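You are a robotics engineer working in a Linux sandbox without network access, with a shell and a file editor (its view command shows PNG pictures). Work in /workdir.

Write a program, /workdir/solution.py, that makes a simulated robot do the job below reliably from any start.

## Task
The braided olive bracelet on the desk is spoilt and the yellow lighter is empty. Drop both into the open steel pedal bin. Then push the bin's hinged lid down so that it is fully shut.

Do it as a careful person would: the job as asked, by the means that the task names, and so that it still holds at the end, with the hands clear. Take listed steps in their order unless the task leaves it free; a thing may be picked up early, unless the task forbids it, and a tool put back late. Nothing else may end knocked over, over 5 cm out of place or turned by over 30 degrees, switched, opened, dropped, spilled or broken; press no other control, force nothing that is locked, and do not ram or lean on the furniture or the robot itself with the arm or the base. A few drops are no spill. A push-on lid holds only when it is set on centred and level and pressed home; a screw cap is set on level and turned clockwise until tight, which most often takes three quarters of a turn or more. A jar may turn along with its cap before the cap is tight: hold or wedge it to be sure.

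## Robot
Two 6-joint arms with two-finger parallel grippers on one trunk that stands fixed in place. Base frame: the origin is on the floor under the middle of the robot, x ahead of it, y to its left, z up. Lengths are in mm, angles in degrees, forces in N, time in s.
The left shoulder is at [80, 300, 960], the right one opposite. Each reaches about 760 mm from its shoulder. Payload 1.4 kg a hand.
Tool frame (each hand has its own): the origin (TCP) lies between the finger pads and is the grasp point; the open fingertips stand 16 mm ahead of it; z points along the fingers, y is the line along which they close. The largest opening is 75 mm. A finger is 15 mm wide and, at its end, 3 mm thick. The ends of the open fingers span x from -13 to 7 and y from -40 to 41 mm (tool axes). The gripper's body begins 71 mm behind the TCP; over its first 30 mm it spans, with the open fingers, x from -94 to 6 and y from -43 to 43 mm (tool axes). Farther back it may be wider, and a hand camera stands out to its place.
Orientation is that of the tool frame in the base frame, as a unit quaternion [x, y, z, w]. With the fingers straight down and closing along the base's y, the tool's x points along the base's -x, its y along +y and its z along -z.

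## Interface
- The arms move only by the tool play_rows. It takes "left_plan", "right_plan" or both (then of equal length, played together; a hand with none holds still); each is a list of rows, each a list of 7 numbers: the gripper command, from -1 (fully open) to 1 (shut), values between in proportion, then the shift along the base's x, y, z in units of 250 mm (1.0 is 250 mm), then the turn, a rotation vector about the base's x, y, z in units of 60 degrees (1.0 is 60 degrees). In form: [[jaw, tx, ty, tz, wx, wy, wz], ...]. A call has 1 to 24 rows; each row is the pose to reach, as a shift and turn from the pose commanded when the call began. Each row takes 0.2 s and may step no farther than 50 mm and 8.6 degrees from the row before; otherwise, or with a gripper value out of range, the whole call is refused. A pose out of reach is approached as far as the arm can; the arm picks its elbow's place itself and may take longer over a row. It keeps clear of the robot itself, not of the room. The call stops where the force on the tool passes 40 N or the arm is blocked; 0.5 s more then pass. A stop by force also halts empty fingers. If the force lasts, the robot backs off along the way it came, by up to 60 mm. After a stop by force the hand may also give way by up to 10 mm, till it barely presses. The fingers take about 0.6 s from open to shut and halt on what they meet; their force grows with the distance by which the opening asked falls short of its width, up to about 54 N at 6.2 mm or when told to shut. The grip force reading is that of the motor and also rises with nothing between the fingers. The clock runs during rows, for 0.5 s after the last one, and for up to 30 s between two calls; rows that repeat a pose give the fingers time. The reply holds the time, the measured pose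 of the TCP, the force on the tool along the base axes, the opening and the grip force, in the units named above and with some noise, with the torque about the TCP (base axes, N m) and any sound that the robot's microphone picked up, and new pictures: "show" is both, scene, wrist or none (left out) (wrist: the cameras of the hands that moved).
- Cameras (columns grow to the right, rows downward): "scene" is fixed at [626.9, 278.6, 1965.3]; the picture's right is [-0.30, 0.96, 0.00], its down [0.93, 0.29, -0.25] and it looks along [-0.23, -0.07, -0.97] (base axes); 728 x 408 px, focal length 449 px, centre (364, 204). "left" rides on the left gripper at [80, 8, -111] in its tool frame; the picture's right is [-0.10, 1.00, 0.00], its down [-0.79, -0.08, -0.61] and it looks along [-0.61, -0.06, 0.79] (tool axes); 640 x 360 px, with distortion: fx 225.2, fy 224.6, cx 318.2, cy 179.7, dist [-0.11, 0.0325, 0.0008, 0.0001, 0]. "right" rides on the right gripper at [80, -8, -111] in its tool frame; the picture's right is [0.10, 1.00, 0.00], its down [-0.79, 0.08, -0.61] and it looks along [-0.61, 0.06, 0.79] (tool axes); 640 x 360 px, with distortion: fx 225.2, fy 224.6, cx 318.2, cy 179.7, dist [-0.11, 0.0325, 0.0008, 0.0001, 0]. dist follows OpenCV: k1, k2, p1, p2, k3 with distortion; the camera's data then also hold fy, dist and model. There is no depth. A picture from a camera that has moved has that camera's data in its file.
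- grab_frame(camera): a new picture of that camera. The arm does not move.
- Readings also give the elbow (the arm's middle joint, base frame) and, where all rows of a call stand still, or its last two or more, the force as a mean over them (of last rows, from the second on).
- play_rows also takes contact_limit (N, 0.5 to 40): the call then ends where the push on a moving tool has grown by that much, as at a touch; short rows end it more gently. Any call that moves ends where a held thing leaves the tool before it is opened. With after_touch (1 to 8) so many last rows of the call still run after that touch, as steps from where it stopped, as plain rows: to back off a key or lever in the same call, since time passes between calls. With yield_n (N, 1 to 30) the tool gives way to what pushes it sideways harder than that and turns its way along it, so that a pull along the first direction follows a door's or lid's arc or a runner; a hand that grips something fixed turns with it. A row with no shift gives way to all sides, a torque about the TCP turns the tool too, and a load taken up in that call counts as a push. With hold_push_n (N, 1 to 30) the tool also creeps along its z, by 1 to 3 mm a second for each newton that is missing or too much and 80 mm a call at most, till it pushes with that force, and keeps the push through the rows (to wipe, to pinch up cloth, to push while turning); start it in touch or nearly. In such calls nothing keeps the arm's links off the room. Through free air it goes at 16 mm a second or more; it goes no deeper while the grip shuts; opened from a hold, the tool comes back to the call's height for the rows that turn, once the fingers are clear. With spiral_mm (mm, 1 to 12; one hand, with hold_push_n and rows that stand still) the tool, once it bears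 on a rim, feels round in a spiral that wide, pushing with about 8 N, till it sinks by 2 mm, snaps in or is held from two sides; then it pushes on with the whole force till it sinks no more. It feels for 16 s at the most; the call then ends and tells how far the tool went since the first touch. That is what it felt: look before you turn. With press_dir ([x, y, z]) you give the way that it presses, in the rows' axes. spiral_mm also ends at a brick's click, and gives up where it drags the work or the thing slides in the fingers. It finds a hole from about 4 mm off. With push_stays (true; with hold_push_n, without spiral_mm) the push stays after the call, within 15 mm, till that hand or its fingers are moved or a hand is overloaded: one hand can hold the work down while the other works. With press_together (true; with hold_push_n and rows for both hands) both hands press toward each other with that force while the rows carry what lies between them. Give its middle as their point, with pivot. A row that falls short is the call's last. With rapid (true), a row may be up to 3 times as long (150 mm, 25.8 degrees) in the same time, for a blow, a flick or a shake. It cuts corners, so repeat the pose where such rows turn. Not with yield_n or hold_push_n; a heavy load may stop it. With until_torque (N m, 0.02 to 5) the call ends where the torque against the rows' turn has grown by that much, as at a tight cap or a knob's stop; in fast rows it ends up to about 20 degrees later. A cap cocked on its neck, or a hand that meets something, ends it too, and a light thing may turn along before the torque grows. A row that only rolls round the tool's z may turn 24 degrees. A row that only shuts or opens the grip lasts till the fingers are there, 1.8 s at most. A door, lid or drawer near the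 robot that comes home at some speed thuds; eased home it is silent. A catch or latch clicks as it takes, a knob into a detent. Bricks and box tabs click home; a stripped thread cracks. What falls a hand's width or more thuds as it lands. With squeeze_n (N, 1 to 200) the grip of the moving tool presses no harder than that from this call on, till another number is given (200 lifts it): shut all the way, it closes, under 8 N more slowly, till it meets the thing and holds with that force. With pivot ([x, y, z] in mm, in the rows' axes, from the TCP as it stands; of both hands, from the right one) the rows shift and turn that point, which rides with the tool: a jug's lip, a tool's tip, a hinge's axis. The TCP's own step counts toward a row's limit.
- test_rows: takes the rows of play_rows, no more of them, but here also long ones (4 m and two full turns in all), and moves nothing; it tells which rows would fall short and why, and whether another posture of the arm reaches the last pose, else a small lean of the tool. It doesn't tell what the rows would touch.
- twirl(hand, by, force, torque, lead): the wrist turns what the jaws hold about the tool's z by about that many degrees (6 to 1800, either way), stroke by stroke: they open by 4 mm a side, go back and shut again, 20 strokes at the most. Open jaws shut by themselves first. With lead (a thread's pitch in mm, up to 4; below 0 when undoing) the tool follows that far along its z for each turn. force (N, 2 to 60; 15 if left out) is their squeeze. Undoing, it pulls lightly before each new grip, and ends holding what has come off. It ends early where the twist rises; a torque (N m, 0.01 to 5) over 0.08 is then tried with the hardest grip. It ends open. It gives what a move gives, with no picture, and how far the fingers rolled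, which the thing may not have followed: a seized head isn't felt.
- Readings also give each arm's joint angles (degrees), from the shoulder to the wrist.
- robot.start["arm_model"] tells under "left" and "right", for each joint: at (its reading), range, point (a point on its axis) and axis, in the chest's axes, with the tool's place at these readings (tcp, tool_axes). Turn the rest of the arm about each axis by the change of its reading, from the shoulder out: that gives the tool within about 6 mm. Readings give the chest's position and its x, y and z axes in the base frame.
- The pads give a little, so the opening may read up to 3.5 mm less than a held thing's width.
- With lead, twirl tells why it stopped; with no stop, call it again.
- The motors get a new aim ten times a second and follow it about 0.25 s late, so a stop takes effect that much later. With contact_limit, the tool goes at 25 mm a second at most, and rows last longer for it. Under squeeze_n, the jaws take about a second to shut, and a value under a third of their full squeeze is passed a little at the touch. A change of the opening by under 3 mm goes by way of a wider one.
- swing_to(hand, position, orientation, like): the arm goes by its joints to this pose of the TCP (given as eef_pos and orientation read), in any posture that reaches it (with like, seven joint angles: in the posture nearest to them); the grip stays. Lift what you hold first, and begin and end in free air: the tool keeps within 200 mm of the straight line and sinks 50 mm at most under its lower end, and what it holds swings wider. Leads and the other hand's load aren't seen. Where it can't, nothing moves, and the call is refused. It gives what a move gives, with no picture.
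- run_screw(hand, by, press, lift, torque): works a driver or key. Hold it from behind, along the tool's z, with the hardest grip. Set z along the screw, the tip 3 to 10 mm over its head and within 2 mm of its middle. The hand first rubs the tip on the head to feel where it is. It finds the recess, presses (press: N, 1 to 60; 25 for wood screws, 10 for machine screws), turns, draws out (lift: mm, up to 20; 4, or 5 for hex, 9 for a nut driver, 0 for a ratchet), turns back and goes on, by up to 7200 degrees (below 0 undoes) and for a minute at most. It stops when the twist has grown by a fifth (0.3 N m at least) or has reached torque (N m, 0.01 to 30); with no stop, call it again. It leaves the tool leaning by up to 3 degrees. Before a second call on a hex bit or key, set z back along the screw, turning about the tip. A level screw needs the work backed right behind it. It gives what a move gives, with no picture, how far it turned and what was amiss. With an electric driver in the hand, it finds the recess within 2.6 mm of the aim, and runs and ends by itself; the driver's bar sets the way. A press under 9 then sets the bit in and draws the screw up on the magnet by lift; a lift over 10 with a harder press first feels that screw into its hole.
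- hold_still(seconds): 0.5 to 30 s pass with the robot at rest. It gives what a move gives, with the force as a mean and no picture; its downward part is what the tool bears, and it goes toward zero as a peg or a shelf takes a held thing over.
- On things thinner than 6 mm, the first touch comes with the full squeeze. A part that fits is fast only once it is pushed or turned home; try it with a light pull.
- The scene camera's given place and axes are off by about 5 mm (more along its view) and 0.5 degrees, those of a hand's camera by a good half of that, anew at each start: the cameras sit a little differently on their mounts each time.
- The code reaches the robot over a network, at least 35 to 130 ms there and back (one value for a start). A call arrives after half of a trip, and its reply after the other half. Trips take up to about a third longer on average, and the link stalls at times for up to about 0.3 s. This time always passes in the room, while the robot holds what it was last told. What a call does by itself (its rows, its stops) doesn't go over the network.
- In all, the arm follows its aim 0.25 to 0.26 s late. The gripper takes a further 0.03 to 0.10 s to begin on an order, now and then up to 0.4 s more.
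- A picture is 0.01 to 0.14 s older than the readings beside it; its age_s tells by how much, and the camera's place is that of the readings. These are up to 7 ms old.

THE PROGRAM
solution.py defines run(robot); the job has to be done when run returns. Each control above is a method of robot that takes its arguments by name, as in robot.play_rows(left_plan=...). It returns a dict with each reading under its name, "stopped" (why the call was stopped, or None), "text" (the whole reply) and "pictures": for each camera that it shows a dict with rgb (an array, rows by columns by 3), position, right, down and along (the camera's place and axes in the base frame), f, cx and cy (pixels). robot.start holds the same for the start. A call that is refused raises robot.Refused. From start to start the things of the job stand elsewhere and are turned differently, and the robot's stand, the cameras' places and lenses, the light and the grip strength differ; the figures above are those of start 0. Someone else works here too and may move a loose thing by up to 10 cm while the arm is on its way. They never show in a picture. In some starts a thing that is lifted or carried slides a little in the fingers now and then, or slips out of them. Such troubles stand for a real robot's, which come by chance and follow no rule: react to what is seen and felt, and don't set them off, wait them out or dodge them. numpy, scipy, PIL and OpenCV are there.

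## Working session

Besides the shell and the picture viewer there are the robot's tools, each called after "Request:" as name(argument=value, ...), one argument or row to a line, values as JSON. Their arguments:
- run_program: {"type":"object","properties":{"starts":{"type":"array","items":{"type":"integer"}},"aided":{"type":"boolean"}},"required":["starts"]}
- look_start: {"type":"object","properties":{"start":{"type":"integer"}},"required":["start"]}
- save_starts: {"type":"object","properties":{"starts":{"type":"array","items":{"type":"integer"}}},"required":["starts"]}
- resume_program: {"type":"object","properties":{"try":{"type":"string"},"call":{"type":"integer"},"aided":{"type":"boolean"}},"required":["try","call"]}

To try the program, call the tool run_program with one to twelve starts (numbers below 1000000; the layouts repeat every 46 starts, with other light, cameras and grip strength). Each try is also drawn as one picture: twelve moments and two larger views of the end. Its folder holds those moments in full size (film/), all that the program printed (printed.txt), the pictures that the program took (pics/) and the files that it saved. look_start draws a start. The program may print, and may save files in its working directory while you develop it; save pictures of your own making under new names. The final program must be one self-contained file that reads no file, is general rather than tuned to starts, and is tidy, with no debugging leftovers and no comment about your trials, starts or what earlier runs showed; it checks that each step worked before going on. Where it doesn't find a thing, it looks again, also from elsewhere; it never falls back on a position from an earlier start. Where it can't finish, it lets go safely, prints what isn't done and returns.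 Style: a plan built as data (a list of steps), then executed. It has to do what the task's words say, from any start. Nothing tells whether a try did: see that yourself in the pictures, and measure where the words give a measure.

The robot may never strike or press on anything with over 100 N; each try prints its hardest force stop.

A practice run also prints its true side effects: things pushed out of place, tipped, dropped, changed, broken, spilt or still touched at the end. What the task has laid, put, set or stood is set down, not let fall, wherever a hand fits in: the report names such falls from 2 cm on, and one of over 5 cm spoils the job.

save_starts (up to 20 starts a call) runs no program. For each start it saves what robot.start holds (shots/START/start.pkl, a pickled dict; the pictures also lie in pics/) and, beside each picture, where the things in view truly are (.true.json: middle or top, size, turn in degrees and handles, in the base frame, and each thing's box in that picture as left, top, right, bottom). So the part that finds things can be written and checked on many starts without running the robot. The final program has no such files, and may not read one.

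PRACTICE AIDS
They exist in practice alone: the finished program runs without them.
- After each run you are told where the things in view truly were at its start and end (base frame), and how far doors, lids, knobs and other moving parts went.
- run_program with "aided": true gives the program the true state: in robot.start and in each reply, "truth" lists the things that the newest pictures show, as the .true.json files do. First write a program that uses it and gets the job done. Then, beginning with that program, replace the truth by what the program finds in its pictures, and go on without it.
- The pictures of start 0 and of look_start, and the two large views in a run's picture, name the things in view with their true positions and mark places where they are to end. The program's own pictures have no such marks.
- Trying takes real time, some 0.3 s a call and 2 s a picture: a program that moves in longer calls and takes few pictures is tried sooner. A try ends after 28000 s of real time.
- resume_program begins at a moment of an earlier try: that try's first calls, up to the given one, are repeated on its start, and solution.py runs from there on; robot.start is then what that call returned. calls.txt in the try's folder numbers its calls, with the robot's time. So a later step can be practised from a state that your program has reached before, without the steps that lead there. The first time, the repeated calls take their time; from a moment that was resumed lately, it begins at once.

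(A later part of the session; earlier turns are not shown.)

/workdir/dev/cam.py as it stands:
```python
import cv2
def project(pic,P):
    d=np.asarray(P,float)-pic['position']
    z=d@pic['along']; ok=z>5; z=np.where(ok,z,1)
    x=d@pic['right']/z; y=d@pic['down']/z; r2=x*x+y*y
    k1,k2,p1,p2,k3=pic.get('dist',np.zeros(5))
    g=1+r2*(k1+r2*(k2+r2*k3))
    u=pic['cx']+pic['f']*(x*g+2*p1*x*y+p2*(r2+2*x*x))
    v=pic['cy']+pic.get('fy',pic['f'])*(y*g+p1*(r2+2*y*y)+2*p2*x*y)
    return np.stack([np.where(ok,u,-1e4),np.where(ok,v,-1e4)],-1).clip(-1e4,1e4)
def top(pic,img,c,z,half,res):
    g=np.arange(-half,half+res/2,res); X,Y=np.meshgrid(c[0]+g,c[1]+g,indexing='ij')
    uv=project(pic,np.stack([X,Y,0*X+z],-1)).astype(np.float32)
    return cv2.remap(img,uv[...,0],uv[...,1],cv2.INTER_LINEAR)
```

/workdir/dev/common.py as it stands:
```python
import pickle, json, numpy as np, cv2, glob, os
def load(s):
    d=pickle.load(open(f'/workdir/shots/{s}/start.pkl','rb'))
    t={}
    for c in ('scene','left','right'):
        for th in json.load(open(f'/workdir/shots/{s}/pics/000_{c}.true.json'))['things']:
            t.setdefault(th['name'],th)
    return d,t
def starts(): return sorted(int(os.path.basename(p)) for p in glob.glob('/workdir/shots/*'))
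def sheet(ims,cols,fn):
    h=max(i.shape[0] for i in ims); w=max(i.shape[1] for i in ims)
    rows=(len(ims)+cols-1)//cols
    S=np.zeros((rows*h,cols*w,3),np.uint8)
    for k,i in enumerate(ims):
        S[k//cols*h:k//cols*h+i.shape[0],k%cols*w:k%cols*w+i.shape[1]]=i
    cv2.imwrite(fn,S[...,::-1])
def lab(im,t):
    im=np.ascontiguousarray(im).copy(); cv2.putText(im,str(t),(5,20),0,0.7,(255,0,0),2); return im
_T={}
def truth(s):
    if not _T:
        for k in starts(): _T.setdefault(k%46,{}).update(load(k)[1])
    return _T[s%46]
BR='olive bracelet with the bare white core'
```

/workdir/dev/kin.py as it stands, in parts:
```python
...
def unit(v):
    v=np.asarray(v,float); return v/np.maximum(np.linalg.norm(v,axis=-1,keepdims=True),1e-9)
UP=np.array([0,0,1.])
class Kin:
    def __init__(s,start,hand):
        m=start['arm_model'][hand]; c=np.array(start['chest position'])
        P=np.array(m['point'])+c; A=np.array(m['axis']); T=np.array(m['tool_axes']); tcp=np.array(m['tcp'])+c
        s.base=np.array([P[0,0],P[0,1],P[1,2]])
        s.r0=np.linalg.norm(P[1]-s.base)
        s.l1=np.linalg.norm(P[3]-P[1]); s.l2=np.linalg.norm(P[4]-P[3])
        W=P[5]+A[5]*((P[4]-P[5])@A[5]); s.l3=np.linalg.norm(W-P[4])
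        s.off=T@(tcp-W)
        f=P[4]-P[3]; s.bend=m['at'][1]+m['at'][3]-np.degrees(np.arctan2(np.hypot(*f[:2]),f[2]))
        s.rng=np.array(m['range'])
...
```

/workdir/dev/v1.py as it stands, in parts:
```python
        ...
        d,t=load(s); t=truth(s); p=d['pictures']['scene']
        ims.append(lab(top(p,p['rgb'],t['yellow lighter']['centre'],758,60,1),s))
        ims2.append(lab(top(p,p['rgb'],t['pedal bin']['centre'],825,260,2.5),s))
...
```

View /workdir/view/a.png

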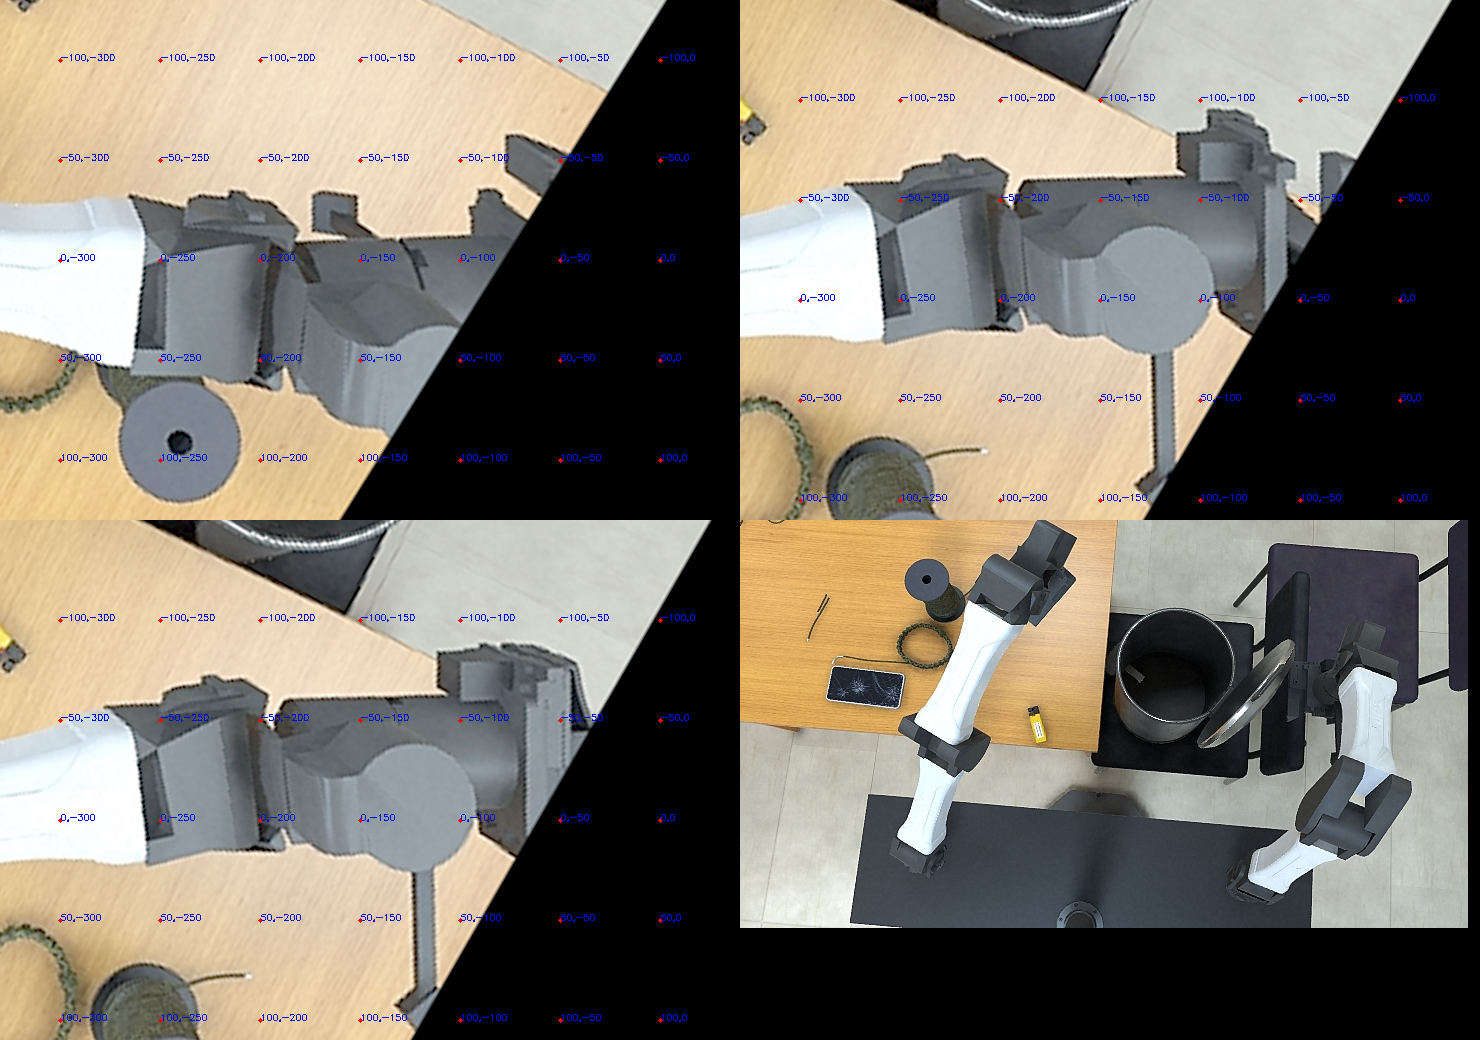

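```bash
cd /workdir/dev; python3 -c "
import pickle
from common import *; from kin import *
exec(open('cam.py').read())
ims=[]
for s in (7,8,11):
    p=load(s)[0]['pictures']['scene']
    im=top(p,p['rgb'],[0,0],893,480,2)
    im=(255*(im/255.)**0.6).astype(np.uint8)
    for x in range(-200,201,100):
        for y in range(-400,401,100):
            c=(int((y+480)/2),int((x+480)/2)); cv2.circle(im,c,2,(255,0,0),-1)
    ims.append(im[110:370])
def circ(c,a,b,r):
    t=np.linspace(0,2*np.pi,48,endpoint=False)[:,None]; return c+r*(np.cos(t)*a+np.sin(t)*b)
for s in (3,0,14):
    p=load(s)[0]['pictures']['scene']; t=truth(s); B=np.array(t['pedal bin']['centre']); H=np.array(t['pedal bin lid']['pivot']); u=unit((B-H)*[1,1,0]); a=np.cross(UP,u)
    th=np.radians(94); r=np.cos(th)*u+np.sin(th)*UP; n=-np.sin(th)*u+np.cos(th)*UP
    c=project(p,B*[1,1,0]+[0,0,880]-60*u).astype(int); k=3
    im=cv2.resize(p['rgb'],None,fx=k,fy=k,interpolation=cv2.INTER_CUBIC); im=(255*(im/255.)**0.7).astype(np.uint8)
    for P,col in ((circ(B*[1,1,0]+[0,0,825],u,a,122),(255,0,0)),(circ(H+125*r,r,a,127),(0,255,0)),(circ(H+125*r+18*n,r,a,125),(0,0,255))):
        for q in project(p,P): cv2.circle(im,tuple(((q+.5)*k-.5).astype(int).tolist()),1,col,-1)
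    ims.append(im[max(0,c[1]*k-240):c[1]*k+240,c[0]*k-240:c[0]*k+240])
sheet(ims,3,'/workdir/view/a.png')"
```

```text
(no output)
```

View /workdir/view/a.png

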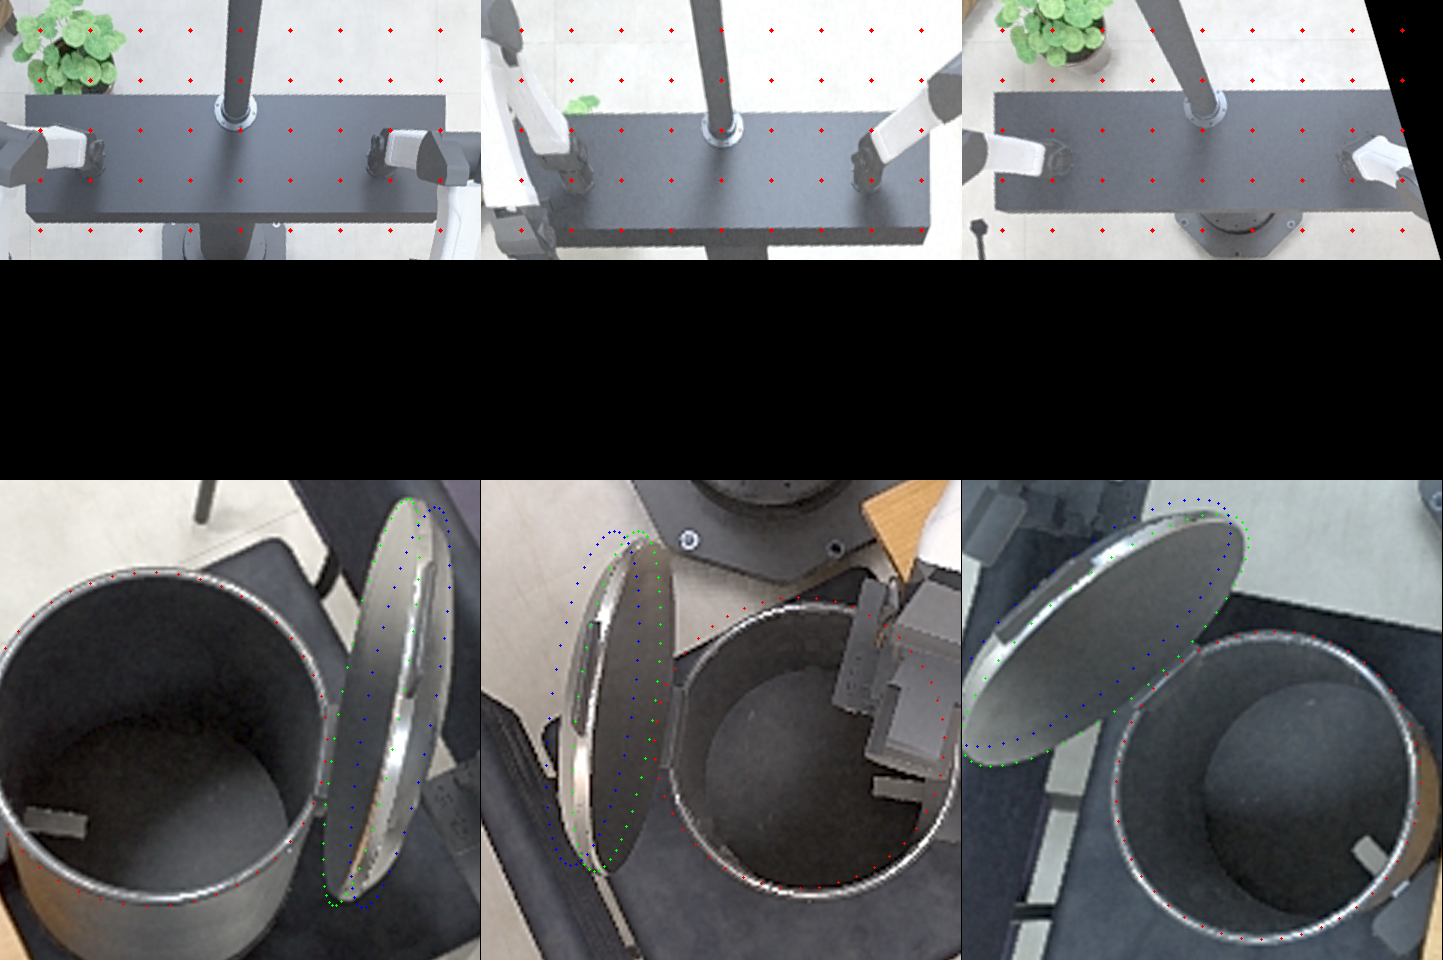

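```bash
cd /workdir/dev; mkdir -p parts; cat > parts/10_head.py <<'E'
"""Drop the olive bracelet and the yellow lighter into the pedal bin, then shut its lid.

Lengths are in mm, angles in degrees, places in the robot's base frame.
"""
from dataclasses import dataclass
from typing import Callable

import cv2
import numpy as np
from scipy.spatial.transform import Rotation

# Sizes of the furniture and of the things on it.
DESK_Z = 750.0
RIM_Z = 825.0
BIN_R = 125.0
HINGE_Z = 829.0
LID_OPEN = 94.0
LID_THICK = 27.0
SPOOL_R, SPOOL_H = 45.0, 136.0
RING_AXES = np.array([58.0, 47.0])

# Sizes of the robot.
HANDS = ("left", "right")
FULL_GAP = 75.0
TIP = 16.0
CHEST_MIDDLE, CHEST_HALF = np.array([42.0, 0.0, 870.0]), np.array([118.0, 420.0, 24.0])

UP = np.array([0.0, 0.0, 1.0])


class Trouble(Exception):
    """A step cannot go on as it was planned."""


# ---------------------------------------------------------------- geometry

def norm(v):
    return np.linalg.norm(v, axis=-1)


def dot(a, b):
    return (a * b).sum(-1)


def unit(v):
    return v / np.maximum(norm(v), 1e-9)[..., None]


def heading(azimuth):
    a = np.radians(azimuth)
    return np.stack([np.cos(a), np.sin(a), np.zeros_like(a)], -1)


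def bearing(v):
    return np.degrees(np.arctan2(v[..., 1], v[..., 0]))


def wrap(angle, period=360.0):
    return (angle + period / 2) % period - period / 2


def at_height(xy, z):
    return np.array([xy[0], xy[1], z], float)


def grid(*axes):
    """All combinations of the given values, as one flat array for each axis."""
    return [a.ravel().astype(float) for a in np.meshgrid(*axes, indexing="ij")]


def tool_frame(azimuth, lean, cant=0.0):
    """Fingers down, leant towards the azimuth and canted sideways; the camera is behind."""
    angles = np.stack(np.broadcast_arrays(azimuth, cant, 180.0 - np.asarray(lean)), -1)
    return Rotation.from_euler("ZXY", angles, degrees=True).as_matrix()


def turn_between(frame_a, frame_b):
    return Rotation.from_matrix(frame_b @ np.swapaxes(frame_a, -1, -2)).as_rotvec(degrees=True)


def box_distance(outside):
    """Signed distance to a box or cylinder from the distances beyond its faces."""
    return norm(np.maximum(outside, 0)) + np.minimum(outside.max(-1), 0)


E
cat > parts/20_arm.py <<'E'
# ---------------------------------------------------------------- the arm

def hand_balls(gap):
    """Balls (x, y, z, radius) in the tool frame that enclose the hand; fingertips first."""
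    balls = []
    for x, y, z, radius in ((-3, 2, 9, 7), (-6, 5, -8, 11), (-12, 10, -28, 16), (-18, 14, -55, 22)):
        balls += [(x, side * (gap / 2 + y), z, radius) for side in (-1, 1)]
    balls += [(x, y, -88, 22) for x in (-78, -44, -10) for y in (-28, 0, 28)]
    balls += [(-44, 0, -125, 36), (-44, 0, -166, 42)]
    balls += [(20, 0, -128, 14), (50, 0, -128, 14), (90, 0, -122, 24)]
    return np.array(balls, float)


class Arm:
    """Kinematics of one arm. Its joints here: swing, shoulder, elbow, pitch, yaw, roll."""

    def __init__(self, start, hand):
        model = start["arm_model"][hand]
        chest = np.array(start["chest position"])
        point, axis = np.array(model["point"]) + chest, np.array(model["axis"])
        wrist = point[5] + axis[5] * dot(point[4] - point[5], axis[5])
        forearm = point[4] - point[3]
        self.base = at_height(point[0], point[1, 2])
        self.shoulder_offset = norm(point[1] - self.base)
        self.upper, self.fore = norm(point[3] - point[1]), norm(forearm)
        self.wrist_length = norm(wrist - point[4])
        self.tcp = np.array(model["tool_axes"]) @ (np.array(model["tcp"]) + chest - wrist)
        bend = model["at"][1] + model["at"][3] - np.degrees(np.arctan2(norm(forearm[:2]), forearm[2]))
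        ranges = np.array(model["range"])[[0, 1, 3, 4, 5, 6]]
        ranges += np.array([0, 0, -bend, bend, -90, 0])[:, None]
        self.low, self.high = ranges[:, 0] + 4, ranges[:, 1] - 4
        self.low[0], self.high[0] = -135, 135
        self.low[2] = 16  # the elbow stays bent
        self.low[4], self.high[4] = -70, 70

    def forward(self, joints):
        """TCP, tool frame and (shoulder, elbow, pitch joint, wrist, yaw axis) for joint angles."""
        swing, shoulder, elbow, pitch, yaw, roll = np.radians(np.moveaxis(joints, -1, 0))[..., None]
        out = np.concatenate([np.cos(swing), np.sin(swing), 0 * swing], -1)
        side = np.cross(UP, out)

        def link(angle):
            return np.sin(angle) * out + np.cos(angle) * UP

        along = link(shoulder + elbow + pitch)
        inward = np.cross(side, along)
        z = np.cos(yaw) * along + np.sin(yaw) * side
        x = np.cos(roll) * inward + np.sin(roll) * np.cross(z, inward)
        frame = np.stack([x, np.cross(z, x), z], -1)
        at_shoulder = self.base + self.shoulder_offset * out
        at_elbow = at_shoulder + self.upper * link(shoulder)
        at_pitch = at_elbow + self.fore * link(shoulder + elbow)
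        at_wrist = at_pitch + self.wrist_length * along
        return at_wrist + frame @ self.tcp, frame, (at_shoulder, at_elbow, at_pitch, at_wrist, -inward)

    def inverse(self, place, frame):
        """Joint angles for tool poses; the elbow comes out straight where they are too far."""
        wrist = place - frame @ self.tcp - self.base
        swing = bearing(wrist)
        out = heading(swing)
        side = np.cross(UP, out)
        x, z = frame[..., 0], frame[..., 2]
        along = unit(z - dot(z, side)[..., None] * side)
        inward = np.cross(side, along)
        span = wrist - self.wrist_length * along - self.shoulder_offset * out
        cosine = (dot(span, span) - self.upper ** 2 - self.fore ** 2) / (2 * self.upper * self.fore)
        elbow = np.arccos(np.clip(cosine, -1, 1))
        shoulder = np.arctan2(dot(span, out), span[..., 2]) - np.arctan2(
            self.fore * np.sin(elbow), self.upper + self.fore * np.cos(elbow))
        pitch = np.arctan2(dot(along, out), along[..., 2]) - shoulder - elbow
        yaw = np.arcsin(np.clip(dot(z, side), -1, 1))
        roll = np.arctan2(dot(x, np.cross(z, inward)), dot(x, inward))
        joints = np.degrees(np.stack([np.radians(swing), shoulder, elbow, pitch, yaw, roll], -1))
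        joints[..., 3] = wrap(joints[..., 3])
        return joints

    def slack(self, joints):
        """Degrees left to the nearest joint limit; below zero the pose is out of reach."""
        return np.minimum(joints - self.low, self.high - joints).min(-1)

    def body(self, joints, balls):
        """Centres and radii of balls round the hand (given in its frame) and the links."""
        place, frame, (shoulder, elbow, pitch, wrist, outward) = self.forward(joints)
        hand = place[..., None, :] + balls[:, :3] @ np.swapaxes(frame, -1, -2)
        links = [(wrist + 62 * outward, 42), ((wrist + pitch) / 2 + 40 * outward, 40), (pitch, 48), (elbow, 62)]
        links += [(elbow + part * (pitch - elbow), 44) for part in (0.2, 0.4, 0.6, 0.8)]
        links += [(shoulder + part * (elbow - shoulder), 42) for part in (0.35, 0.55, 0.75)]
        centres = np.concatenate([hand, np.stack([c for c, _ in links], -2)], -2)
        return centres, np.concatenate([balls[:, 3], [r for _, r in links]])


E
cat > parts/30_vision.py <<'E'
# ---------------------------------------------------------------- seeing

class View:
    """A picture as layers of colour measures, with what the robot hides of it left out."""

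    LAYERS = ("light", "yellow", "warm", "red")

    def __init__(self, picture, hiders):
        self.picture = picture
        red, green, blue = np.moveaxis(picture["rgb"].astype(np.float32), -1, 0)
        total = red + green + blue + 30
        self.layers = np.dstack([total / 3, (2 * green - red - blue) / total,
                                 (red - blue) / total, (red - green) / total])
        self.free = np.ones(red.shape, np.float32)
        for points in hiders:
            pixels = self.project(points)
            pixels = pixels[np.abs(pixels).max(-1) < 5000]
            if len(pixels) > 2:
                cv2.fillConvexPoly(self.free, cv2.convexHull(pixels.round().astype(np.int32)), 0)

    def project(self, points):
        cam = self.picture
        rays = points - cam["position"]
        depth = rays @ cam["along"]
        ahead = depth > 0.2 * norm(rays)
        depth = np.where(ahead, depth, 1e9)
        x, y = rays @ cam["right"] / depth, rays @ cam["down"] / depth
        k1, k2, p1, p2, k3 = cam.get("dist", np.zeros(5))
        r2 = x * x + y * y
        gain = 1 + r2 * (k1 + r2 * (k2 + r2 * k3))
        u = cam["cx"] + cam["f"] * (x * gain + 2 * p1 * x * y + p2 * (r2 + 2 * x * x))
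        v = cam["cy"] + cam.get("fy", cam["f"]) * (y * gain + p1 * (r2 + 2 * y * y) + 2 * p2 * x * y)
        return np.where(ahead[..., None], np.stack([u, v], -1).clip(-9e3, 9e3), -9e3).astype(np.float32)

    def sample(self, points):
        """The layers at a table of points in space, and how far each is in view (0 to 1)."""
        pixels = self.project(points)
        return (cv2.remap(self.layers, pixels, None, cv2.INTER_LINEAR, borderMode=cv2.BORDER_REPLICATE),
                cv2.remap(self.free, pixels, None, cv2.INTER_LINEAR))


class Patch:
    """Mean colour measures of one part of a pattern, for every place of the pattern."""

    def __init__(self, layers, free, mask):
        kernel = mask.astype(np.float32) / mask.sum()
        self.seen = cv2.filter2D(free, -1, kernel, borderType=cv2.BORDER_CONSTANT)
        means = cv2.filter2D(layers, -1, kernel, borderType=cv2.BORDER_CONSTANT)
        means /= np.maximum(self.seen, 0.02)[..., None]
        self.light, self.yellow, self.warm, self.red = np.moveaxis(means, -1, 0)
        self.light = np.maximum(self.light, 1)


def ramp(value, low, high):
    return np.clip((value - low) / (high - low), 0, 1)


@dataclass(frozen=True)
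class Pattern:
    """How a thing looks from above: its parts in a level plane and how to rate their colours."""
    z: float
    radius: float
    period: float
    parts: Callable
    rate: Callable
    enough: float


@dataclass
class Sighting:
    place: np.ndarray
    yaw: float
    score: float


def lighter_parts(u, v):
    outside = np.maximum(np.abs(u) - 40, np.abs(v) - 12)
    around = (outside > 3) & (outside < 14)
    return ((outside < 0) & (u > -25), (outside < 0) & (u < -26), around & (v > 0), around & (v < 0))


def rate_lighter(body, head, side_a, side_b):
    yellower = body.yellow - (side_a.yellow + side_b.yellow) / 2
    darker = 1 - head.light / np.minimum(body.light, np.maximum(side_a.light, side_b.light))
    return (np.maximum(yellower, 0) / 0.15 * (0.3 + ramp(darker, 0, 0.8)) * ramp(darker, 0.1, 0.3)
            * ramp(body.red, -0.08, -0.03) * ramp(body.warm, 0.08, 0.16)
            * ramp(body.light / np.maximum(side_a.light, side_b.light), 0.5, 0.75)
            * ramp(np.maximum(side_a.warm, side_b.warm), 0.04, 0.09)
            * ramp(body.seen, 0.3, 0.5) * ramp(head.seen, 0.05, 0.15)
            * ramp(np.minimum(side_a.seen, side_b.seen), 0.1, 0.2))


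def bracelet_parts(u, v):
    scale = np.hypot(u / RING_AXES[0], v / RING_AXES[1]) + 1e-6
    outside = np.hypot(u, v) * (1 - 1 / scale)
    band = np.abs(outside) < 6
    quarters = [band & (a * u >= 0) & (b * v >= 0) for a in (-1, 1) for b in (-1, 1)]
    return ((outside < -14) & (scale > 0.2), (outside > 14) & (outside < 26), *quarters)


def rate_bracelet(inside, outside, *quarters):
    seen = np.array([q.seen for q in quarters])
    dark = np.array([1 - q.light / np.minimum(inside.light, 1.15 * outside.light) for q in quarters])
    mean = (dark * seen).sum(0) / np.maximum(seen.sum(0), 0.1)
    weakest = np.where(seen > 0.25, dark, 1).min(0)
    olive = sum(q.yellow * q.seen for q in quarters) / np.maximum(seen.sum(0), 0.1)
    return (np.maximum(mean + weakest, 0) * ramp(weakest, 0.05, 0.25) * ramp(olive, 0.0, 0.04)
            * ramp(inside.warm, 0.04, 0.1) * ramp(outside.warm, 0.03, 0.08)
            * ramp(seen.mean(0), 0.35, 0.55) * ramp(inside.seen, 0.2, 0.35))


def spool_parts(u, v):
    r = np.hypot(u, v)
    return r < 7, (r > 13) & (r < 28), (r > 33) & (r < SPOOL_R - 2), (r > SPOOL_R + 2) & (r < SPOOL_R + 12)


def rate_spool(hole, middle, edge, around):
    return (ramp(around.warm - edge.warm, 0.05, 0.45) * ramp(1 - hole.light / middle.light, 0.05, 0.7)
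            * ramp(-np.maximum(middle.warm, edge.warm), -0.08, -0.02)
            * ramp(np.minimum(middle.light / edge.light, edge.light / middle.light), 0.6, 0.85)
            * ramp(hole.seen, 0.4, 0.7) * ramp(edge.seen, 0.35, 0.55))


def bin_parts(u, v):
    r, sector = np.hypot(u, v), np.floor(np.arctan2(v, u) / np.pi * 3 + 3) % 6
    rim, liner = np.abs(r - (BIN_R - 4)) < 3.5, (r > BIN_R - 24) & (r < BIN_R - 11)
    return (r < BIN_R - 20, *[part & (sector == k) for k in range(6) for part in (rim, liner)])


def rate_bin(inside, *sectors):
    rims, liners = sectors[::2], sectors[1::2]
    seen = np.array([np.minimum(rim.seen, liner.seen) for rim, liner in zip(rims, liners)])
    bright = np.array([1 - liner.light / rim.light for rim, liner in zip(rims, liners)])
    mean = (bright * seen).sum(0) / np.maximum(seen.sum(0), 0.1)
    weakest = np.where(seen > 0.3, bright, 1).min(0)
    return np.maximum(mean + weakest, 0) * ramp(seen.mean(0), 0.25, 0.45) * ramp(-inside.light, -130, -90)


LIGHTER = Pattern(DESK_Z + 7, 62, 360, lighter_parts, rate_lighter, 0.3)
BRACELET = Pattern(DESK_Z + 12, 88, 180, bracelet_parts, rate_bracelet, 0.45)
SPOOL = Pattern(DESK_Z + SPOOL_H, 60, 0, spool_parts, rate_spool, 0.2)
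OPEN_BIN = Pattern(RIM_Z, 128, 0, bin_parts, rate_bin, 0.4)


def best_match(view, pattern, centre, half, cell, yaws):
    """The best place and yaw of the pattern within half of the centre, on a grid of cells."""
    border = int(np.ceil(pattern.radius / cell))
    steps = np.arange(-int(half / cell) - border, int(half / cell) + border + 1) * cell
    x, y = np.meshgrid(centre[0] + steps, centre[1] + steps, indexing="ij")
    points = np.dstack([x, y, np.full_like(x, pattern.z)])
    layers, free = view.sample(points)
    layers *= free[..., None]
    span = np.arange(-border, border + 1) * cell
    dx, dy = np.meshgrid(span, span, indexing="ij")
    inner = np.s_[border:-border, border:-border]
    best = Sighting(at_height(centre, pattern.z), 0.0, 0.0)
    for yaw in yaws:
        c, s, _ = heading(yaw)
        masks = pattern.parts(c * dx + s * dy, c * dy - s * dx)
        score = pattern.rate(*[Patch(layers, free, mask) for mask in masks])[inner]
        peak = np.unravel_index(score.argmax(), score.shape)
        if score[peak] > best.score:
            best = Sighting(points[inner][peak], float(yaw), float(score[peak]))
    return best


def search(view, pattern, centre, half):
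    """Coarse, then fine match of a pattern; None where the picture doesn't show it."""
    turns = pattern.period > 0
    rough = best_match(view, pattern, centre, half, 3.0, np.arange(0, pattern.period, 15.0) if turns else [0.0])
    fine = best_match(view, pattern, rough.place, 6, 1.0, rough.yaw + np.arange(-12, 13, 3.0) if turns else [0.0])
    return fine if fine.score >= pattern.enough else None


def lid_frame(centre, hinge_azimuth, opening):
    """The hinge's middle, the way from it across the lid, and the lid's outward normal."""
    back = heading(hinge_azimuth)
    a = np.radians(opening)
    return (at_height(centre, HINGE_Z) + BIN_R * back,
            np.sin(a) * UP - np.cos(a) * back, np.cos(a) * UP + np.sin(a) * back)


def lid_outline_score(view, centre, hinge_azimuths, opening):
    """For each hinge azimuth, how much of an edge the picture has along the lid's outline."""
    hinge, across, _ = lid_frame(centre, hinge_azimuths, opening)
    along = np.cross(UP, heading(hinge_azimuths))
    a = np.radians(np.arange(-150, 151, 4.0))[None, :, None]
    outline = hinge[:, None] + BIN_R * ((1 + np.cos(a)) * across[:, None] + np.sin(a) * along[:, None])
    pixels = view.project(outline)
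    normal = unit(np.gradient(pixels, axis=1))[..., ::-1] * np.float32([1, -1])
    light = cv2.GaussianBlur(np.log(view.layers[..., 0]), (0, 0), 0.8)
    slope = np.dstack([cv2.Sobel(light, -1, 1, 0), cv2.Sobel(light, -1, 0, 1)]) / 8
    edge = 0
    for shift in (-1.5, 0, 1.5):
        g = cv2.remap(slope, pixels + shift * normal, None, cv2.INTER_LINEAR)
        edge = np.maximum(edge, dot(g, normal) ** 2 / (dot(g, g) + 0.03 ** 2) * np.sqrt(ramp(norm(g), 0, 0.15)))
    free = cv2.remap(view.free, pixels, None, cv2.INTER_LINEAR)
    return ((edge * free).sum(1) + 0.25 * (1 - free).sum(1)) / free.shape[1]


def box_corners(low, high):
    return np.stack(grid(*zip(low, high)), -1)


def hidden_by_hand(place, frame, gap):
    """Convex point sets that cover the fingers and the gripper's body for the hand's camera."""
    parts = [box_corners((-94, -47, -105), (9, 47, -68))]
    for side in (-1, 1):
        finger = np.vstack([box_corners((-13, -3, 15), (7, 6, 19)), box_corners((-45, -3, -72), (12, 34, -52))])
        parts.append((finger + [0, gap / 2, 0]) * [1, side, 1])
    return [place + part @ frame.T for part in parts]


def hidden_by_balls(centres, radii):
    directions = unit(np.stack(grid((-1, 0, 1), (-1, 0, 1), (-1, 0, 1)), -1))
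    return [centre + (radius + 8) * directions for centre, radius in zip(centres, radii)]


E
cat > vt.py <<'E'
import sys,time
from common import *
exec(''.join(open('/workdir/dev/parts/'+f).read() for f in ('10_head.py','20_arm.py','30_vision.py')))
def pose(r,h): return np.array(r[h+'_eef_pos']),Rotation.from_quat(r[h+'_orientation']).as_matrix()
def mkview(d,r,cam):
    if cam=='scene':
        hid=[CHEST_MIDDLE+box_corners(-CHEST_HALF,CHEST_HALF)]
        for h in HANDS:
            a=Arm(d,h); hid+=hidden_by_balls(*a.body(a.inverse(*pose(r,h)),hand_balls(r[h+'_finger_gap'])))
    else: hid=hidden_by_hand(*pose(r,cam),r[cam+'_finger_gap'])
    return View(r['pictures'][cam],hid)
def masked(v): 
    im=v.picture['rgb'].copy(); im[v.free<.5]=im[v.free<.5]*0.6+np.array([0,0,100]); return im
E
cat > v2.py <<'E'
exec(open('vt.py').read())
import dataclasses
d=load(1)[0]; a=Arm(d,'left'); q=np.random.uniform(a.low,a.high,(1000,6)); p,R,_=a.forward(q); print('ik ok',(abs(a.inverse(p,R)-q).max(1)<1e-3).mean(),a.low,a.high)
t0=time.time()
for s in starts():
    d,_=load(s); t=truth(s); v=mkview(d,d,'scene'); out='%3d'%s
    for nm,pt in (('yellow lighter',LIGHTER),(BR,BRACELET),('olive spool',SPOOL),('pedal bin',OPEN_BIN)):
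        f=search(v,dataclasses.replace(pt,enough=-1),np.array([400,150]),600)
        e=norm(f.place[:2]-t[nm]['centre'][:2]) if nm in t else -1
        ey=wrap(f.yaw-t[nm]['yaw'],pt.period) if pt.period else 0
        out+=' | %.2f e%3d y%4d%s'%(f.score,e,ey,'*' if (e>35)==(f.score>pt.enough) else ' ')
    az=np.arange(0,360,2.); sc=lid_outline_score(v,f.place,az,94); ta=bearing(np.array(t['pedal bin lid']['pivot'])-t['pedal bin']['centre'])
    i=sc.argmax(); out+=' | lid %.2f %.2f err %d'%(sc[i],sc[abs(wrap(az-az[i]))>25].max(),wrap(az[i]-ta))
    print(out)
print(time.time()-t0)
E
python3 v2.py > v2.txt; head -48 v2.txt; tail -1 v2.txt
```

```text
Still running in the background as job /tmp/bash_jobs.1000/12d3e4b0aa02 (pid 2420).
```

```bash
cd /workdir/dev; cat /tmp/bash_jobs.1000/12d3e4b0aa02/rc 2>/dev/null; wc -l v2.txt; head -48 v2.txt; tail -1 v2.txt
```

```text
0 v2.txt
```

```bash
cd /workdir/dev; wc -l v2.txt; head -48 v2.txt; tail -1 v2.txt; top -bn1 | head -12
```

```text
0 v2.txt
top - 23:04:48 up  3:05,  0 users,  load average: 1.06, 1.08, 0.98
Tasks: 83 total, 2 running, 81 sleep, 0 d-sleep, 0 stopped, 0 zombie
%Cpu(s): 48.8 us,  0.0 sy,  0.0 ni, 46.5 id,  2.3 wa,  0.0 hi,  0.0 si,  2.3 st 
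MiB Mem :   3984.8 total,   3582.3 free,    392.7 used,    229.2 buff/cache     
MiB Swap:      0.0 total,      0.0 free,      0.0 used.   3592.1 avail Mem 

  PID USER      PR  NI    VIRT    RES    SHR S  %CPU  %MEM     TIME+ COMMAND
 2428 agent     20   0  613384 154552  48012 R  98.8   3.8  19:41.44 python3.13
    1 root      10 -10   65780  13196  10164 S   0.0   0.3   0:26.11 process_a+
    2 root      20   0       0      0      0 S   0.0   0.0   0:00.00 kthreadd
    3 root      20   0       0      0      0 S   0.0   0.0   0:00.00 pool_work+
    4 root       0 -20       0      0      0 I   0.0   0.0   0:00.00 kworker/R+
```

```bash
kill -- -$(cat /tmp/bash_jobs.1000/12d3e4b0aa02/pid); cd /workdir/dev; python3 - <<'E'
s=open('parts/30_vision.py').read()
a=s.index('class Patch:'); b=s.index('def ramp(')
s=s[:a]+'''class Patch:
    """Mean colour measures of one part of a pattern, for every place of the pattern."""

    def __init__(self, spectrum, size, count, mask):
        kernel = fft.rfft2(mask.astype(np.float32) / np.float32(mask.sum()), size)
        sums = fft.irfft2(spectrum * kernel.conj(), size)[:, :count, :count]
        self.seen = sums[-1]
        light, self.yellow, self.warm, self.red = sums[:-1] / np.maximum(self.seen, 0.02)
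        self.light = np.maximum(light, 1)


'''+s[b:]
a=s.index('    border = int(np.ceil(pattern.radius'); b=s.index('def search(')
s=s[:a]+'''    border, reach = int(np.ceil(pattern.radius / cell)), int(half / cell)
    steps = np.arange(-reach - border, reach + border + 1) * cell
    x, y = np.meshgrid(centre[0] + steps, centre[1] + steps, indexing="ij")
    points = np.dstack([x, y, np.full_like(x, pattern.z)])
    layers, free = view.sample(points)
    size = [fft.next_fast_len(len(steps), real=True)] * 2
    spectrum = fft.rfft2(np.stack([*np.moveaxis(layers, -1, 0) * free, free]), size)
    span = np.arange(-border, border + 1) * cell
    dx, dy = np.meshgrid(span, span, indexing="ij")
    best = Sighting(at_height(centre, pattern.z), 0.0, 0.0)
    for yaw in yaws:
        c, s, _ = heading(yaw)
        masks = pattern.parts(c * dx + s * dy, c * dy - s * dx)
        score = pattern.rate(*[Patch(spectrum, size, 2 * reach + 1, mask) for mask in masks])
        row, column = np.unravel_index(score.argmax(), score.shape)
        if score[row, column] > best.score:
            best = Sighting(points[row + border, column + border], float(yaw), float(score[row, column]))
    return best


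'''+s[b:]
s=s.replace('centre, half, 3.0, np.arange(0, pattern.period, 15.0)','centre, half, 4.0, np.arange(0, pattern.period, 20.0)').replace('rough.place, 6, 1.0, rough.yaw + np.arange(-12, 13, 3.0)','rough.place, 7, 1.0, rough.yaw + np.arange(-15, 16, 3.0)')
s=s.replace('''    LAYERS = ("light", "yellow", "warm", "red")

''','')
open('parts/30_vision.py','w').write(s)
s=open('parts/10_head.py').read().replace('from scipy.spatial','from scipy import fft\nfrom scipy.spatial'); open('parts/10_head.py','w').write(s)
E
sed -i 's/^for s in starts():/for s in starts()[int(sys.argv[1]):int(sys.argv[2])]:/; s/print(out)/print(out,flush=True)/' v2.py; timeout 200 python3 v2.py 0 4
```

```text
ik ok 0.836 [-135.          -84.           16.          -70.24833805  -70.
 -114.        ] [135.         114.         157.24833805  97.75166195  70.
 114.        ]
  0 | 0.60 e 15 y  -1  | 0.92 e 19 y -15  | 0.54 e 16 y   0  | 1.03 e 14 y   0  | lid 0.85 0.49 err 0
  1 | 0.41 e 15 y   2  | 0.79 e 14 y  -9  | 0.26 e 13 y   0  | 1.29 e 14 y   0  | lid 0.88 0.69 err -1
  2 | 0.44 e  4 y   2  | 0.58 e  6 y  -2  | 0.43 e  4 y   0  | 1.30 e  6 y   0  | lid 0.87 0.44 err 0
  3 | 0.18 e233 y  -5  | 0.23 e  9 y   1* | 0.43 e  7 y   0  | 1.22 e  5 y   0  | lid 0.88 0.55 err -1
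8.923419713973999
```

```bash
cd /workdir/dev; export OMP_NUM_THREADS=1; (python3 v2.py 0 50 > v2a.txt &  python3 v2.py 50 100 > v2b.txt; wait); cat v2a.txt v2b.txt | grep '|' > v2.txt; python3 - <<'E'
import re,numpy as np
R=[]
for l in open('/workdir/dev/v2.txt'):
    n=[float(x) for x in re.findall(r'-?\d+\.?\d*',l)]; R.append(n)
R=np.array(R)
for k,nm in enumerate(('lighter','bracelet','spool','bin')):
    sc,e,y=R[:,1+3*k],R[:,2+3*k],R[:,3+3*k]; good=(e<40)&(e>=0)
    print(nm,'n good',good.sum(),'err pct',np.percentile(e[good],[50,90,100]),'yaw',np.percentile(abs(y[good]),[50,90,100]))
    print('  lowest good',[(int(R[i,0]),float(sc[i])) for i in np.argsort(np.where(good,sc,9))[:10]])
    print('  bad',[(int(R[i,0]),float(sc[i]),int(e[i])) for i in np.argsort(-np.where(~good,sc,-1))[:(~good).sum()]][:22])
print('lid err',np.percentile(abs(R[:,-1]),[50,90,100]),'low margin',[(int(r[0]),*r[-3:].tolist()) for r in R[np.argsort(R[:,-3]-R[:,-2])[:8]]])
E
```

```text
lighter n good 85 err pct [ 8.  17.6 34. ] yaw [  1.   3. 135.]
  lowest good [(60, 0.28), (5, 0.29), (43, 0.3), (75, 0.31), (68, 0.33), (42, 0.33), (25, 0.34), (62, 0.35), (82, 0.35), (53, 0.36)]
  bad [(15, 0.48, 561), (57, 0.41, 280), (73, 0.36, 434), (61, 0.35, 554), (64, 0.34, 517), (31, 0.34, 207), (83, 0.33, 467), (19, 0.31, 535), (41, 0.31, 270), (88, 0.3, 382), (11, 0.3, 288), (135, 0.2, 282), (3, 0.18, 233), (86, 0.15, 167)]
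bracelet n good 92 err pct [ 8.  16.9 35. ] yaw [ 8.  15.9 63. ]
  lowest good [(90, 0.06), (75, 0.16), (3, 0.23), (13, 0.24), (24, 0.28), (72, 0.4), (32, 0.44), (58, 0.47), (82, 0.48), (31, 0.51)]
  bad [(7, 0.08, 196), (84, 0.08, 106), (86, 0.06, 255), (53, 0.06, 871), (44, 0.03, 393), (70, 0.03, 74), (5, 0.03, 113)]
spool n good 81 err pct [ 8. 15. 19.] yaw [0. 0. 0.]
  lowest good [(74, 0.11), (29, 0.17), (11, 0.21), (20, 0.22), (72, 0.22), (31, 0.22), (1, 0.26), (66, 0.28), (19, 0.29), (88, 0.3)]
  bad [(91, 0.4, -1), (90, 0.11, 345), (26, 0.08, 229), (65, 0.08, 240), (80, 0.08, 187), (51, 0.06, 461), (92, 0.06, 224), (45, 0.05, -1), (4, 0.05, 200), (21, 0.04, 219), (84, 0.03, 308), (67, 0.02, 354), (28, 0.02, 417), (44, 0.02, 447), (5, 0.02, 325), (75, 0.01, 410), (120, 0.01, 419), (97, 0.01, 383)]
bin n good 99 err pct [ 8.  17.2 28. ] yaw [0. 0. 0.]
  lowest good [(24, 0.98), (37, 1.01), (121, 1.01), (92, 1.01), (0, 1.03), (14, 1.04), (23, 1.06), (7, 1.06), (83, 1.06), (117, 1.06)]
  bad []
lid err [ 1.  2. 23.] low margin [(86, 0.59, 0.55, -23.0), (72, 0.6, 0.56, 0.0), (26, 0.63, 0.57, -3.0), (40, 0.64, 0.58, -1.0), (70, 0.79, 0.73, 0.0), (15, 0.76, 0.69, 0.0), (32, 0.88, 0.8, -3.0), (13, 0.81, 0.73, 0.0)]
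```

```bash
cd /workdir/dev; cat > v3.py <<'E'
exec(open('vt.py').read())
exec(open('cam.py').read())
import dataclasses
ims=[]
def parts_at(v,pt,f):
    g=np.arange(-pt.radius,pt.radius+1.); dx,dy=np.meshgrid(g,g,indexing='ij'); L,fr=v.sample(np.dstack([dx+f.place[0],dy+f.place[1],0*dx+pt.z])); c,s,_=heading(f.yaw)
    return ' '.join('(%d %.2f %.2f %.2f)'%tuple(L[m].mean(0)) for m in pt.parts(c*dx+s*dy,c*dy-s*dx))
for s in (15,57,73,64,31,19,3,86):
    d,_=load(s); t=truth(s); v=mkview(d,d,'scene'); pt=dataclasses.replace(LIGHTER,enough=-1)
    f=search(v,pt,np.array([400,150]),600); c=np.array(t['yellow lighter']['centre']); g=search(v,pt,c,20)
    ims+=[lab(top(v.picture,masked(v),f.place,757,90,1),s),lab(top(v.picture,masked(v),c,757,90,1),'%.2f'%g.score)]
    print(s,'F',parts_at(v,pt,f),'\n   T',parts_at(v,pt,g))
for s in (90,75,13,24,32,58,82,31):
    d,_=load(s); t=truth(s); v=mkview(d,d,'scene'); c=np.array(t[BR]['centre'])
    ims+=[lab(top(v.picture,masked(v),c,762,90,1),s)]
    if s in (13,32,58): print(s,parts_at(v,BRACELET,search(v,dataclasses.replace(BRACELET,enough=-1),c,20)))
for s in (74,11,20,72,31,1,21,67):
    d,_=load(s); t=truth(s); v=mkview(d,d,'scene'); c=np.array(t['olive spool']['centre'])
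    ims+=[lab(top(v.picture,masked(v),c,886,90,1),s)]
    print(s,parts_at(v,SPOOL,search(v,dataclasses.replace(SPOOL,enough=-1),c,20)))
sheet(ims,8,'/workdir/view/a.png')
E
python3 v3.py
```

```text
15 F (150 0.03 0.21 0.09) (38 -0.07 -0.20 -0.06) (104 -0.02 0.04 0.03) (123 0.01 0.11 0.05) 
   T (183 0.09 0.17 0.04) (74 0.05 0.29 0.12) (139 0.04 0.24 0.10) (138 0.04 0.24 0.10)
57 F (147 0.04 0.19 0.08) (37 -0.04 -0.15 -0.06) (113 0.01 0.07 0.03) (114 0.01 0.09 0.04) 
   T (196 0.11 0.18 0.03) (78 0.04 0.19 0.08) (152 0.05 0.23 0.09) (145 0.04 0.21 0.08)
73 F (178 0.04 0.21 0.08) (52 -0.07 -0.15 -0.04) (155 0.02 0.10 0.04) (124 0.00 0.07 0.04) 
   T (217 0.10 0.15 0.03) (109 0.03 0.17 0.07) (191 0.05 0.21 0.08) (192 0.04 0.21 0.08)
64 F (138 0.02 0.23 0.10) (42 -0.06 -0.10 -0.02) (82 -0.02 0.04 0.03) (103 -0.00 0.12 0.06) 
   T (187 0.08 0.18 0.05) (80 -0.00 0.17 0.09) (152 0.02 0.24 0.11) (147 0.02 0.25 0.12)
31 F (198 0.03 0.15 0.06) (80 -0.06 -0.16 -0.05) (186 0.01 0.08 0.04) (165 -0.01 0.02 0.01) 
   T (211 0.08 0.16 0.04) (117 0.02 0.13 0.05) (203 0.03 0.18 0.07) (203 0.05 0.16 0.06)
19 F (182 0.03 0.24 0.10) (56 -0.04 -0.03 0.01) (116 -0.01 0.11 0.06) (143 0.01 0.16 0.07) 
   T (217 0.04 0.11 0.03) (130 -0.01 0.09 0.05) (218 -0.00 0.12 0.06) (230 0.02 0.10 0.04)
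3 F (119 0.04 0.16 0.06) (88 0.05 0.13 0.04) (130 0.01 0.12 0.06) (140 0.01 0.20 0.09) 
   T (213 0.04 0.10 0.03) (110 -0.02 0.03 0.02) (224 0.01 0.08 0.04) (222 -0.00 0.08 0.04)
86 F (203 0.00 0.17 0.08) (33 -0.07 0.12 0.09) (145 -0.01 0.16 0.08) (158 -0.02 0.15 0.09) 
   T (210 0.03 0.11 0.04) (143 -0.02 0.03 0.02) (227 0.00 0.10 0.05) (238 0.02 0.08 0.03)
13 (127 -0.01 0.22 0.12) (134 -0.01 0.22 0.11) (77 0.02 0.18 0.08) (94 0.01 0.20 0.09) (86 0.02 0.17 0.08) (93 0.01 0.19 0.09)
32 (156 0.00 0.21 0.10) (167 0.00 0.21 0.10) (106 0.03 0.17 0.07) (106 0.02 0.19 0.09) (104 0.04 0.17 0.07) (105 0.03 0.18 0.08)
58 (122 -0.00 0.25 0.13) (129 0.00 0.24 0.12) (73 0.04 0.20 0.08) (90 0.03 0.20 0.09) (76 0.03 0.21 0.09) (88 0.03 0.22 0.09)
74 (26 -0.03 -0.03 -0.00) (73 -0.03 -0.07 -0.02) (70 -0.03 -0.04 -0.01) (85 -0.00 0.07 0.04)
11 (34 -0.15 -0.08 0.04) (137 -0.03 -0.08 -0.02) (135 -0.03 -0.06 -0.01) (190 0.02 0.07 0.03)
20 (16 -0.03 -0.09 -0.03) (113 -0.02 -0.08 -0.03) (110 -0.02 -0.07 -0.02) (173 0.00 0.07 0.03)
72 (20 -0.02 -0.05 -0.02) (74 -0.02 -0.05 -0.02) (78 -0.03 -0.05 -0.01) (86 -0.00 0.09 0.05)
31 (40 -0.15 -0.14 0.00) (136 -0.04 -0.11 -0.04) (133 -0.04 -0.10 -0.03) (195 0.01 0.04 0.02)
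1 (14 -0.08 -0.10 -0.01) (91 -0.02 -0.09 -0.03) (89 -0.01 -0.07 -0.03) (134 0.02 0.08 0.03)
21 (99 -0.03 -0.09 -0.03) (97 -0.03 -0.09 -0.03) (91 -0.02 -0.07 -0.02) (117 0.01 0.12 0.05)
67 (88 -0.02 -0.03 -0.01) (87 -0.02 -0.03 -0.01) (83 -0.01 0.04 0.03) (95 -0.00 0.17 0.09)
```

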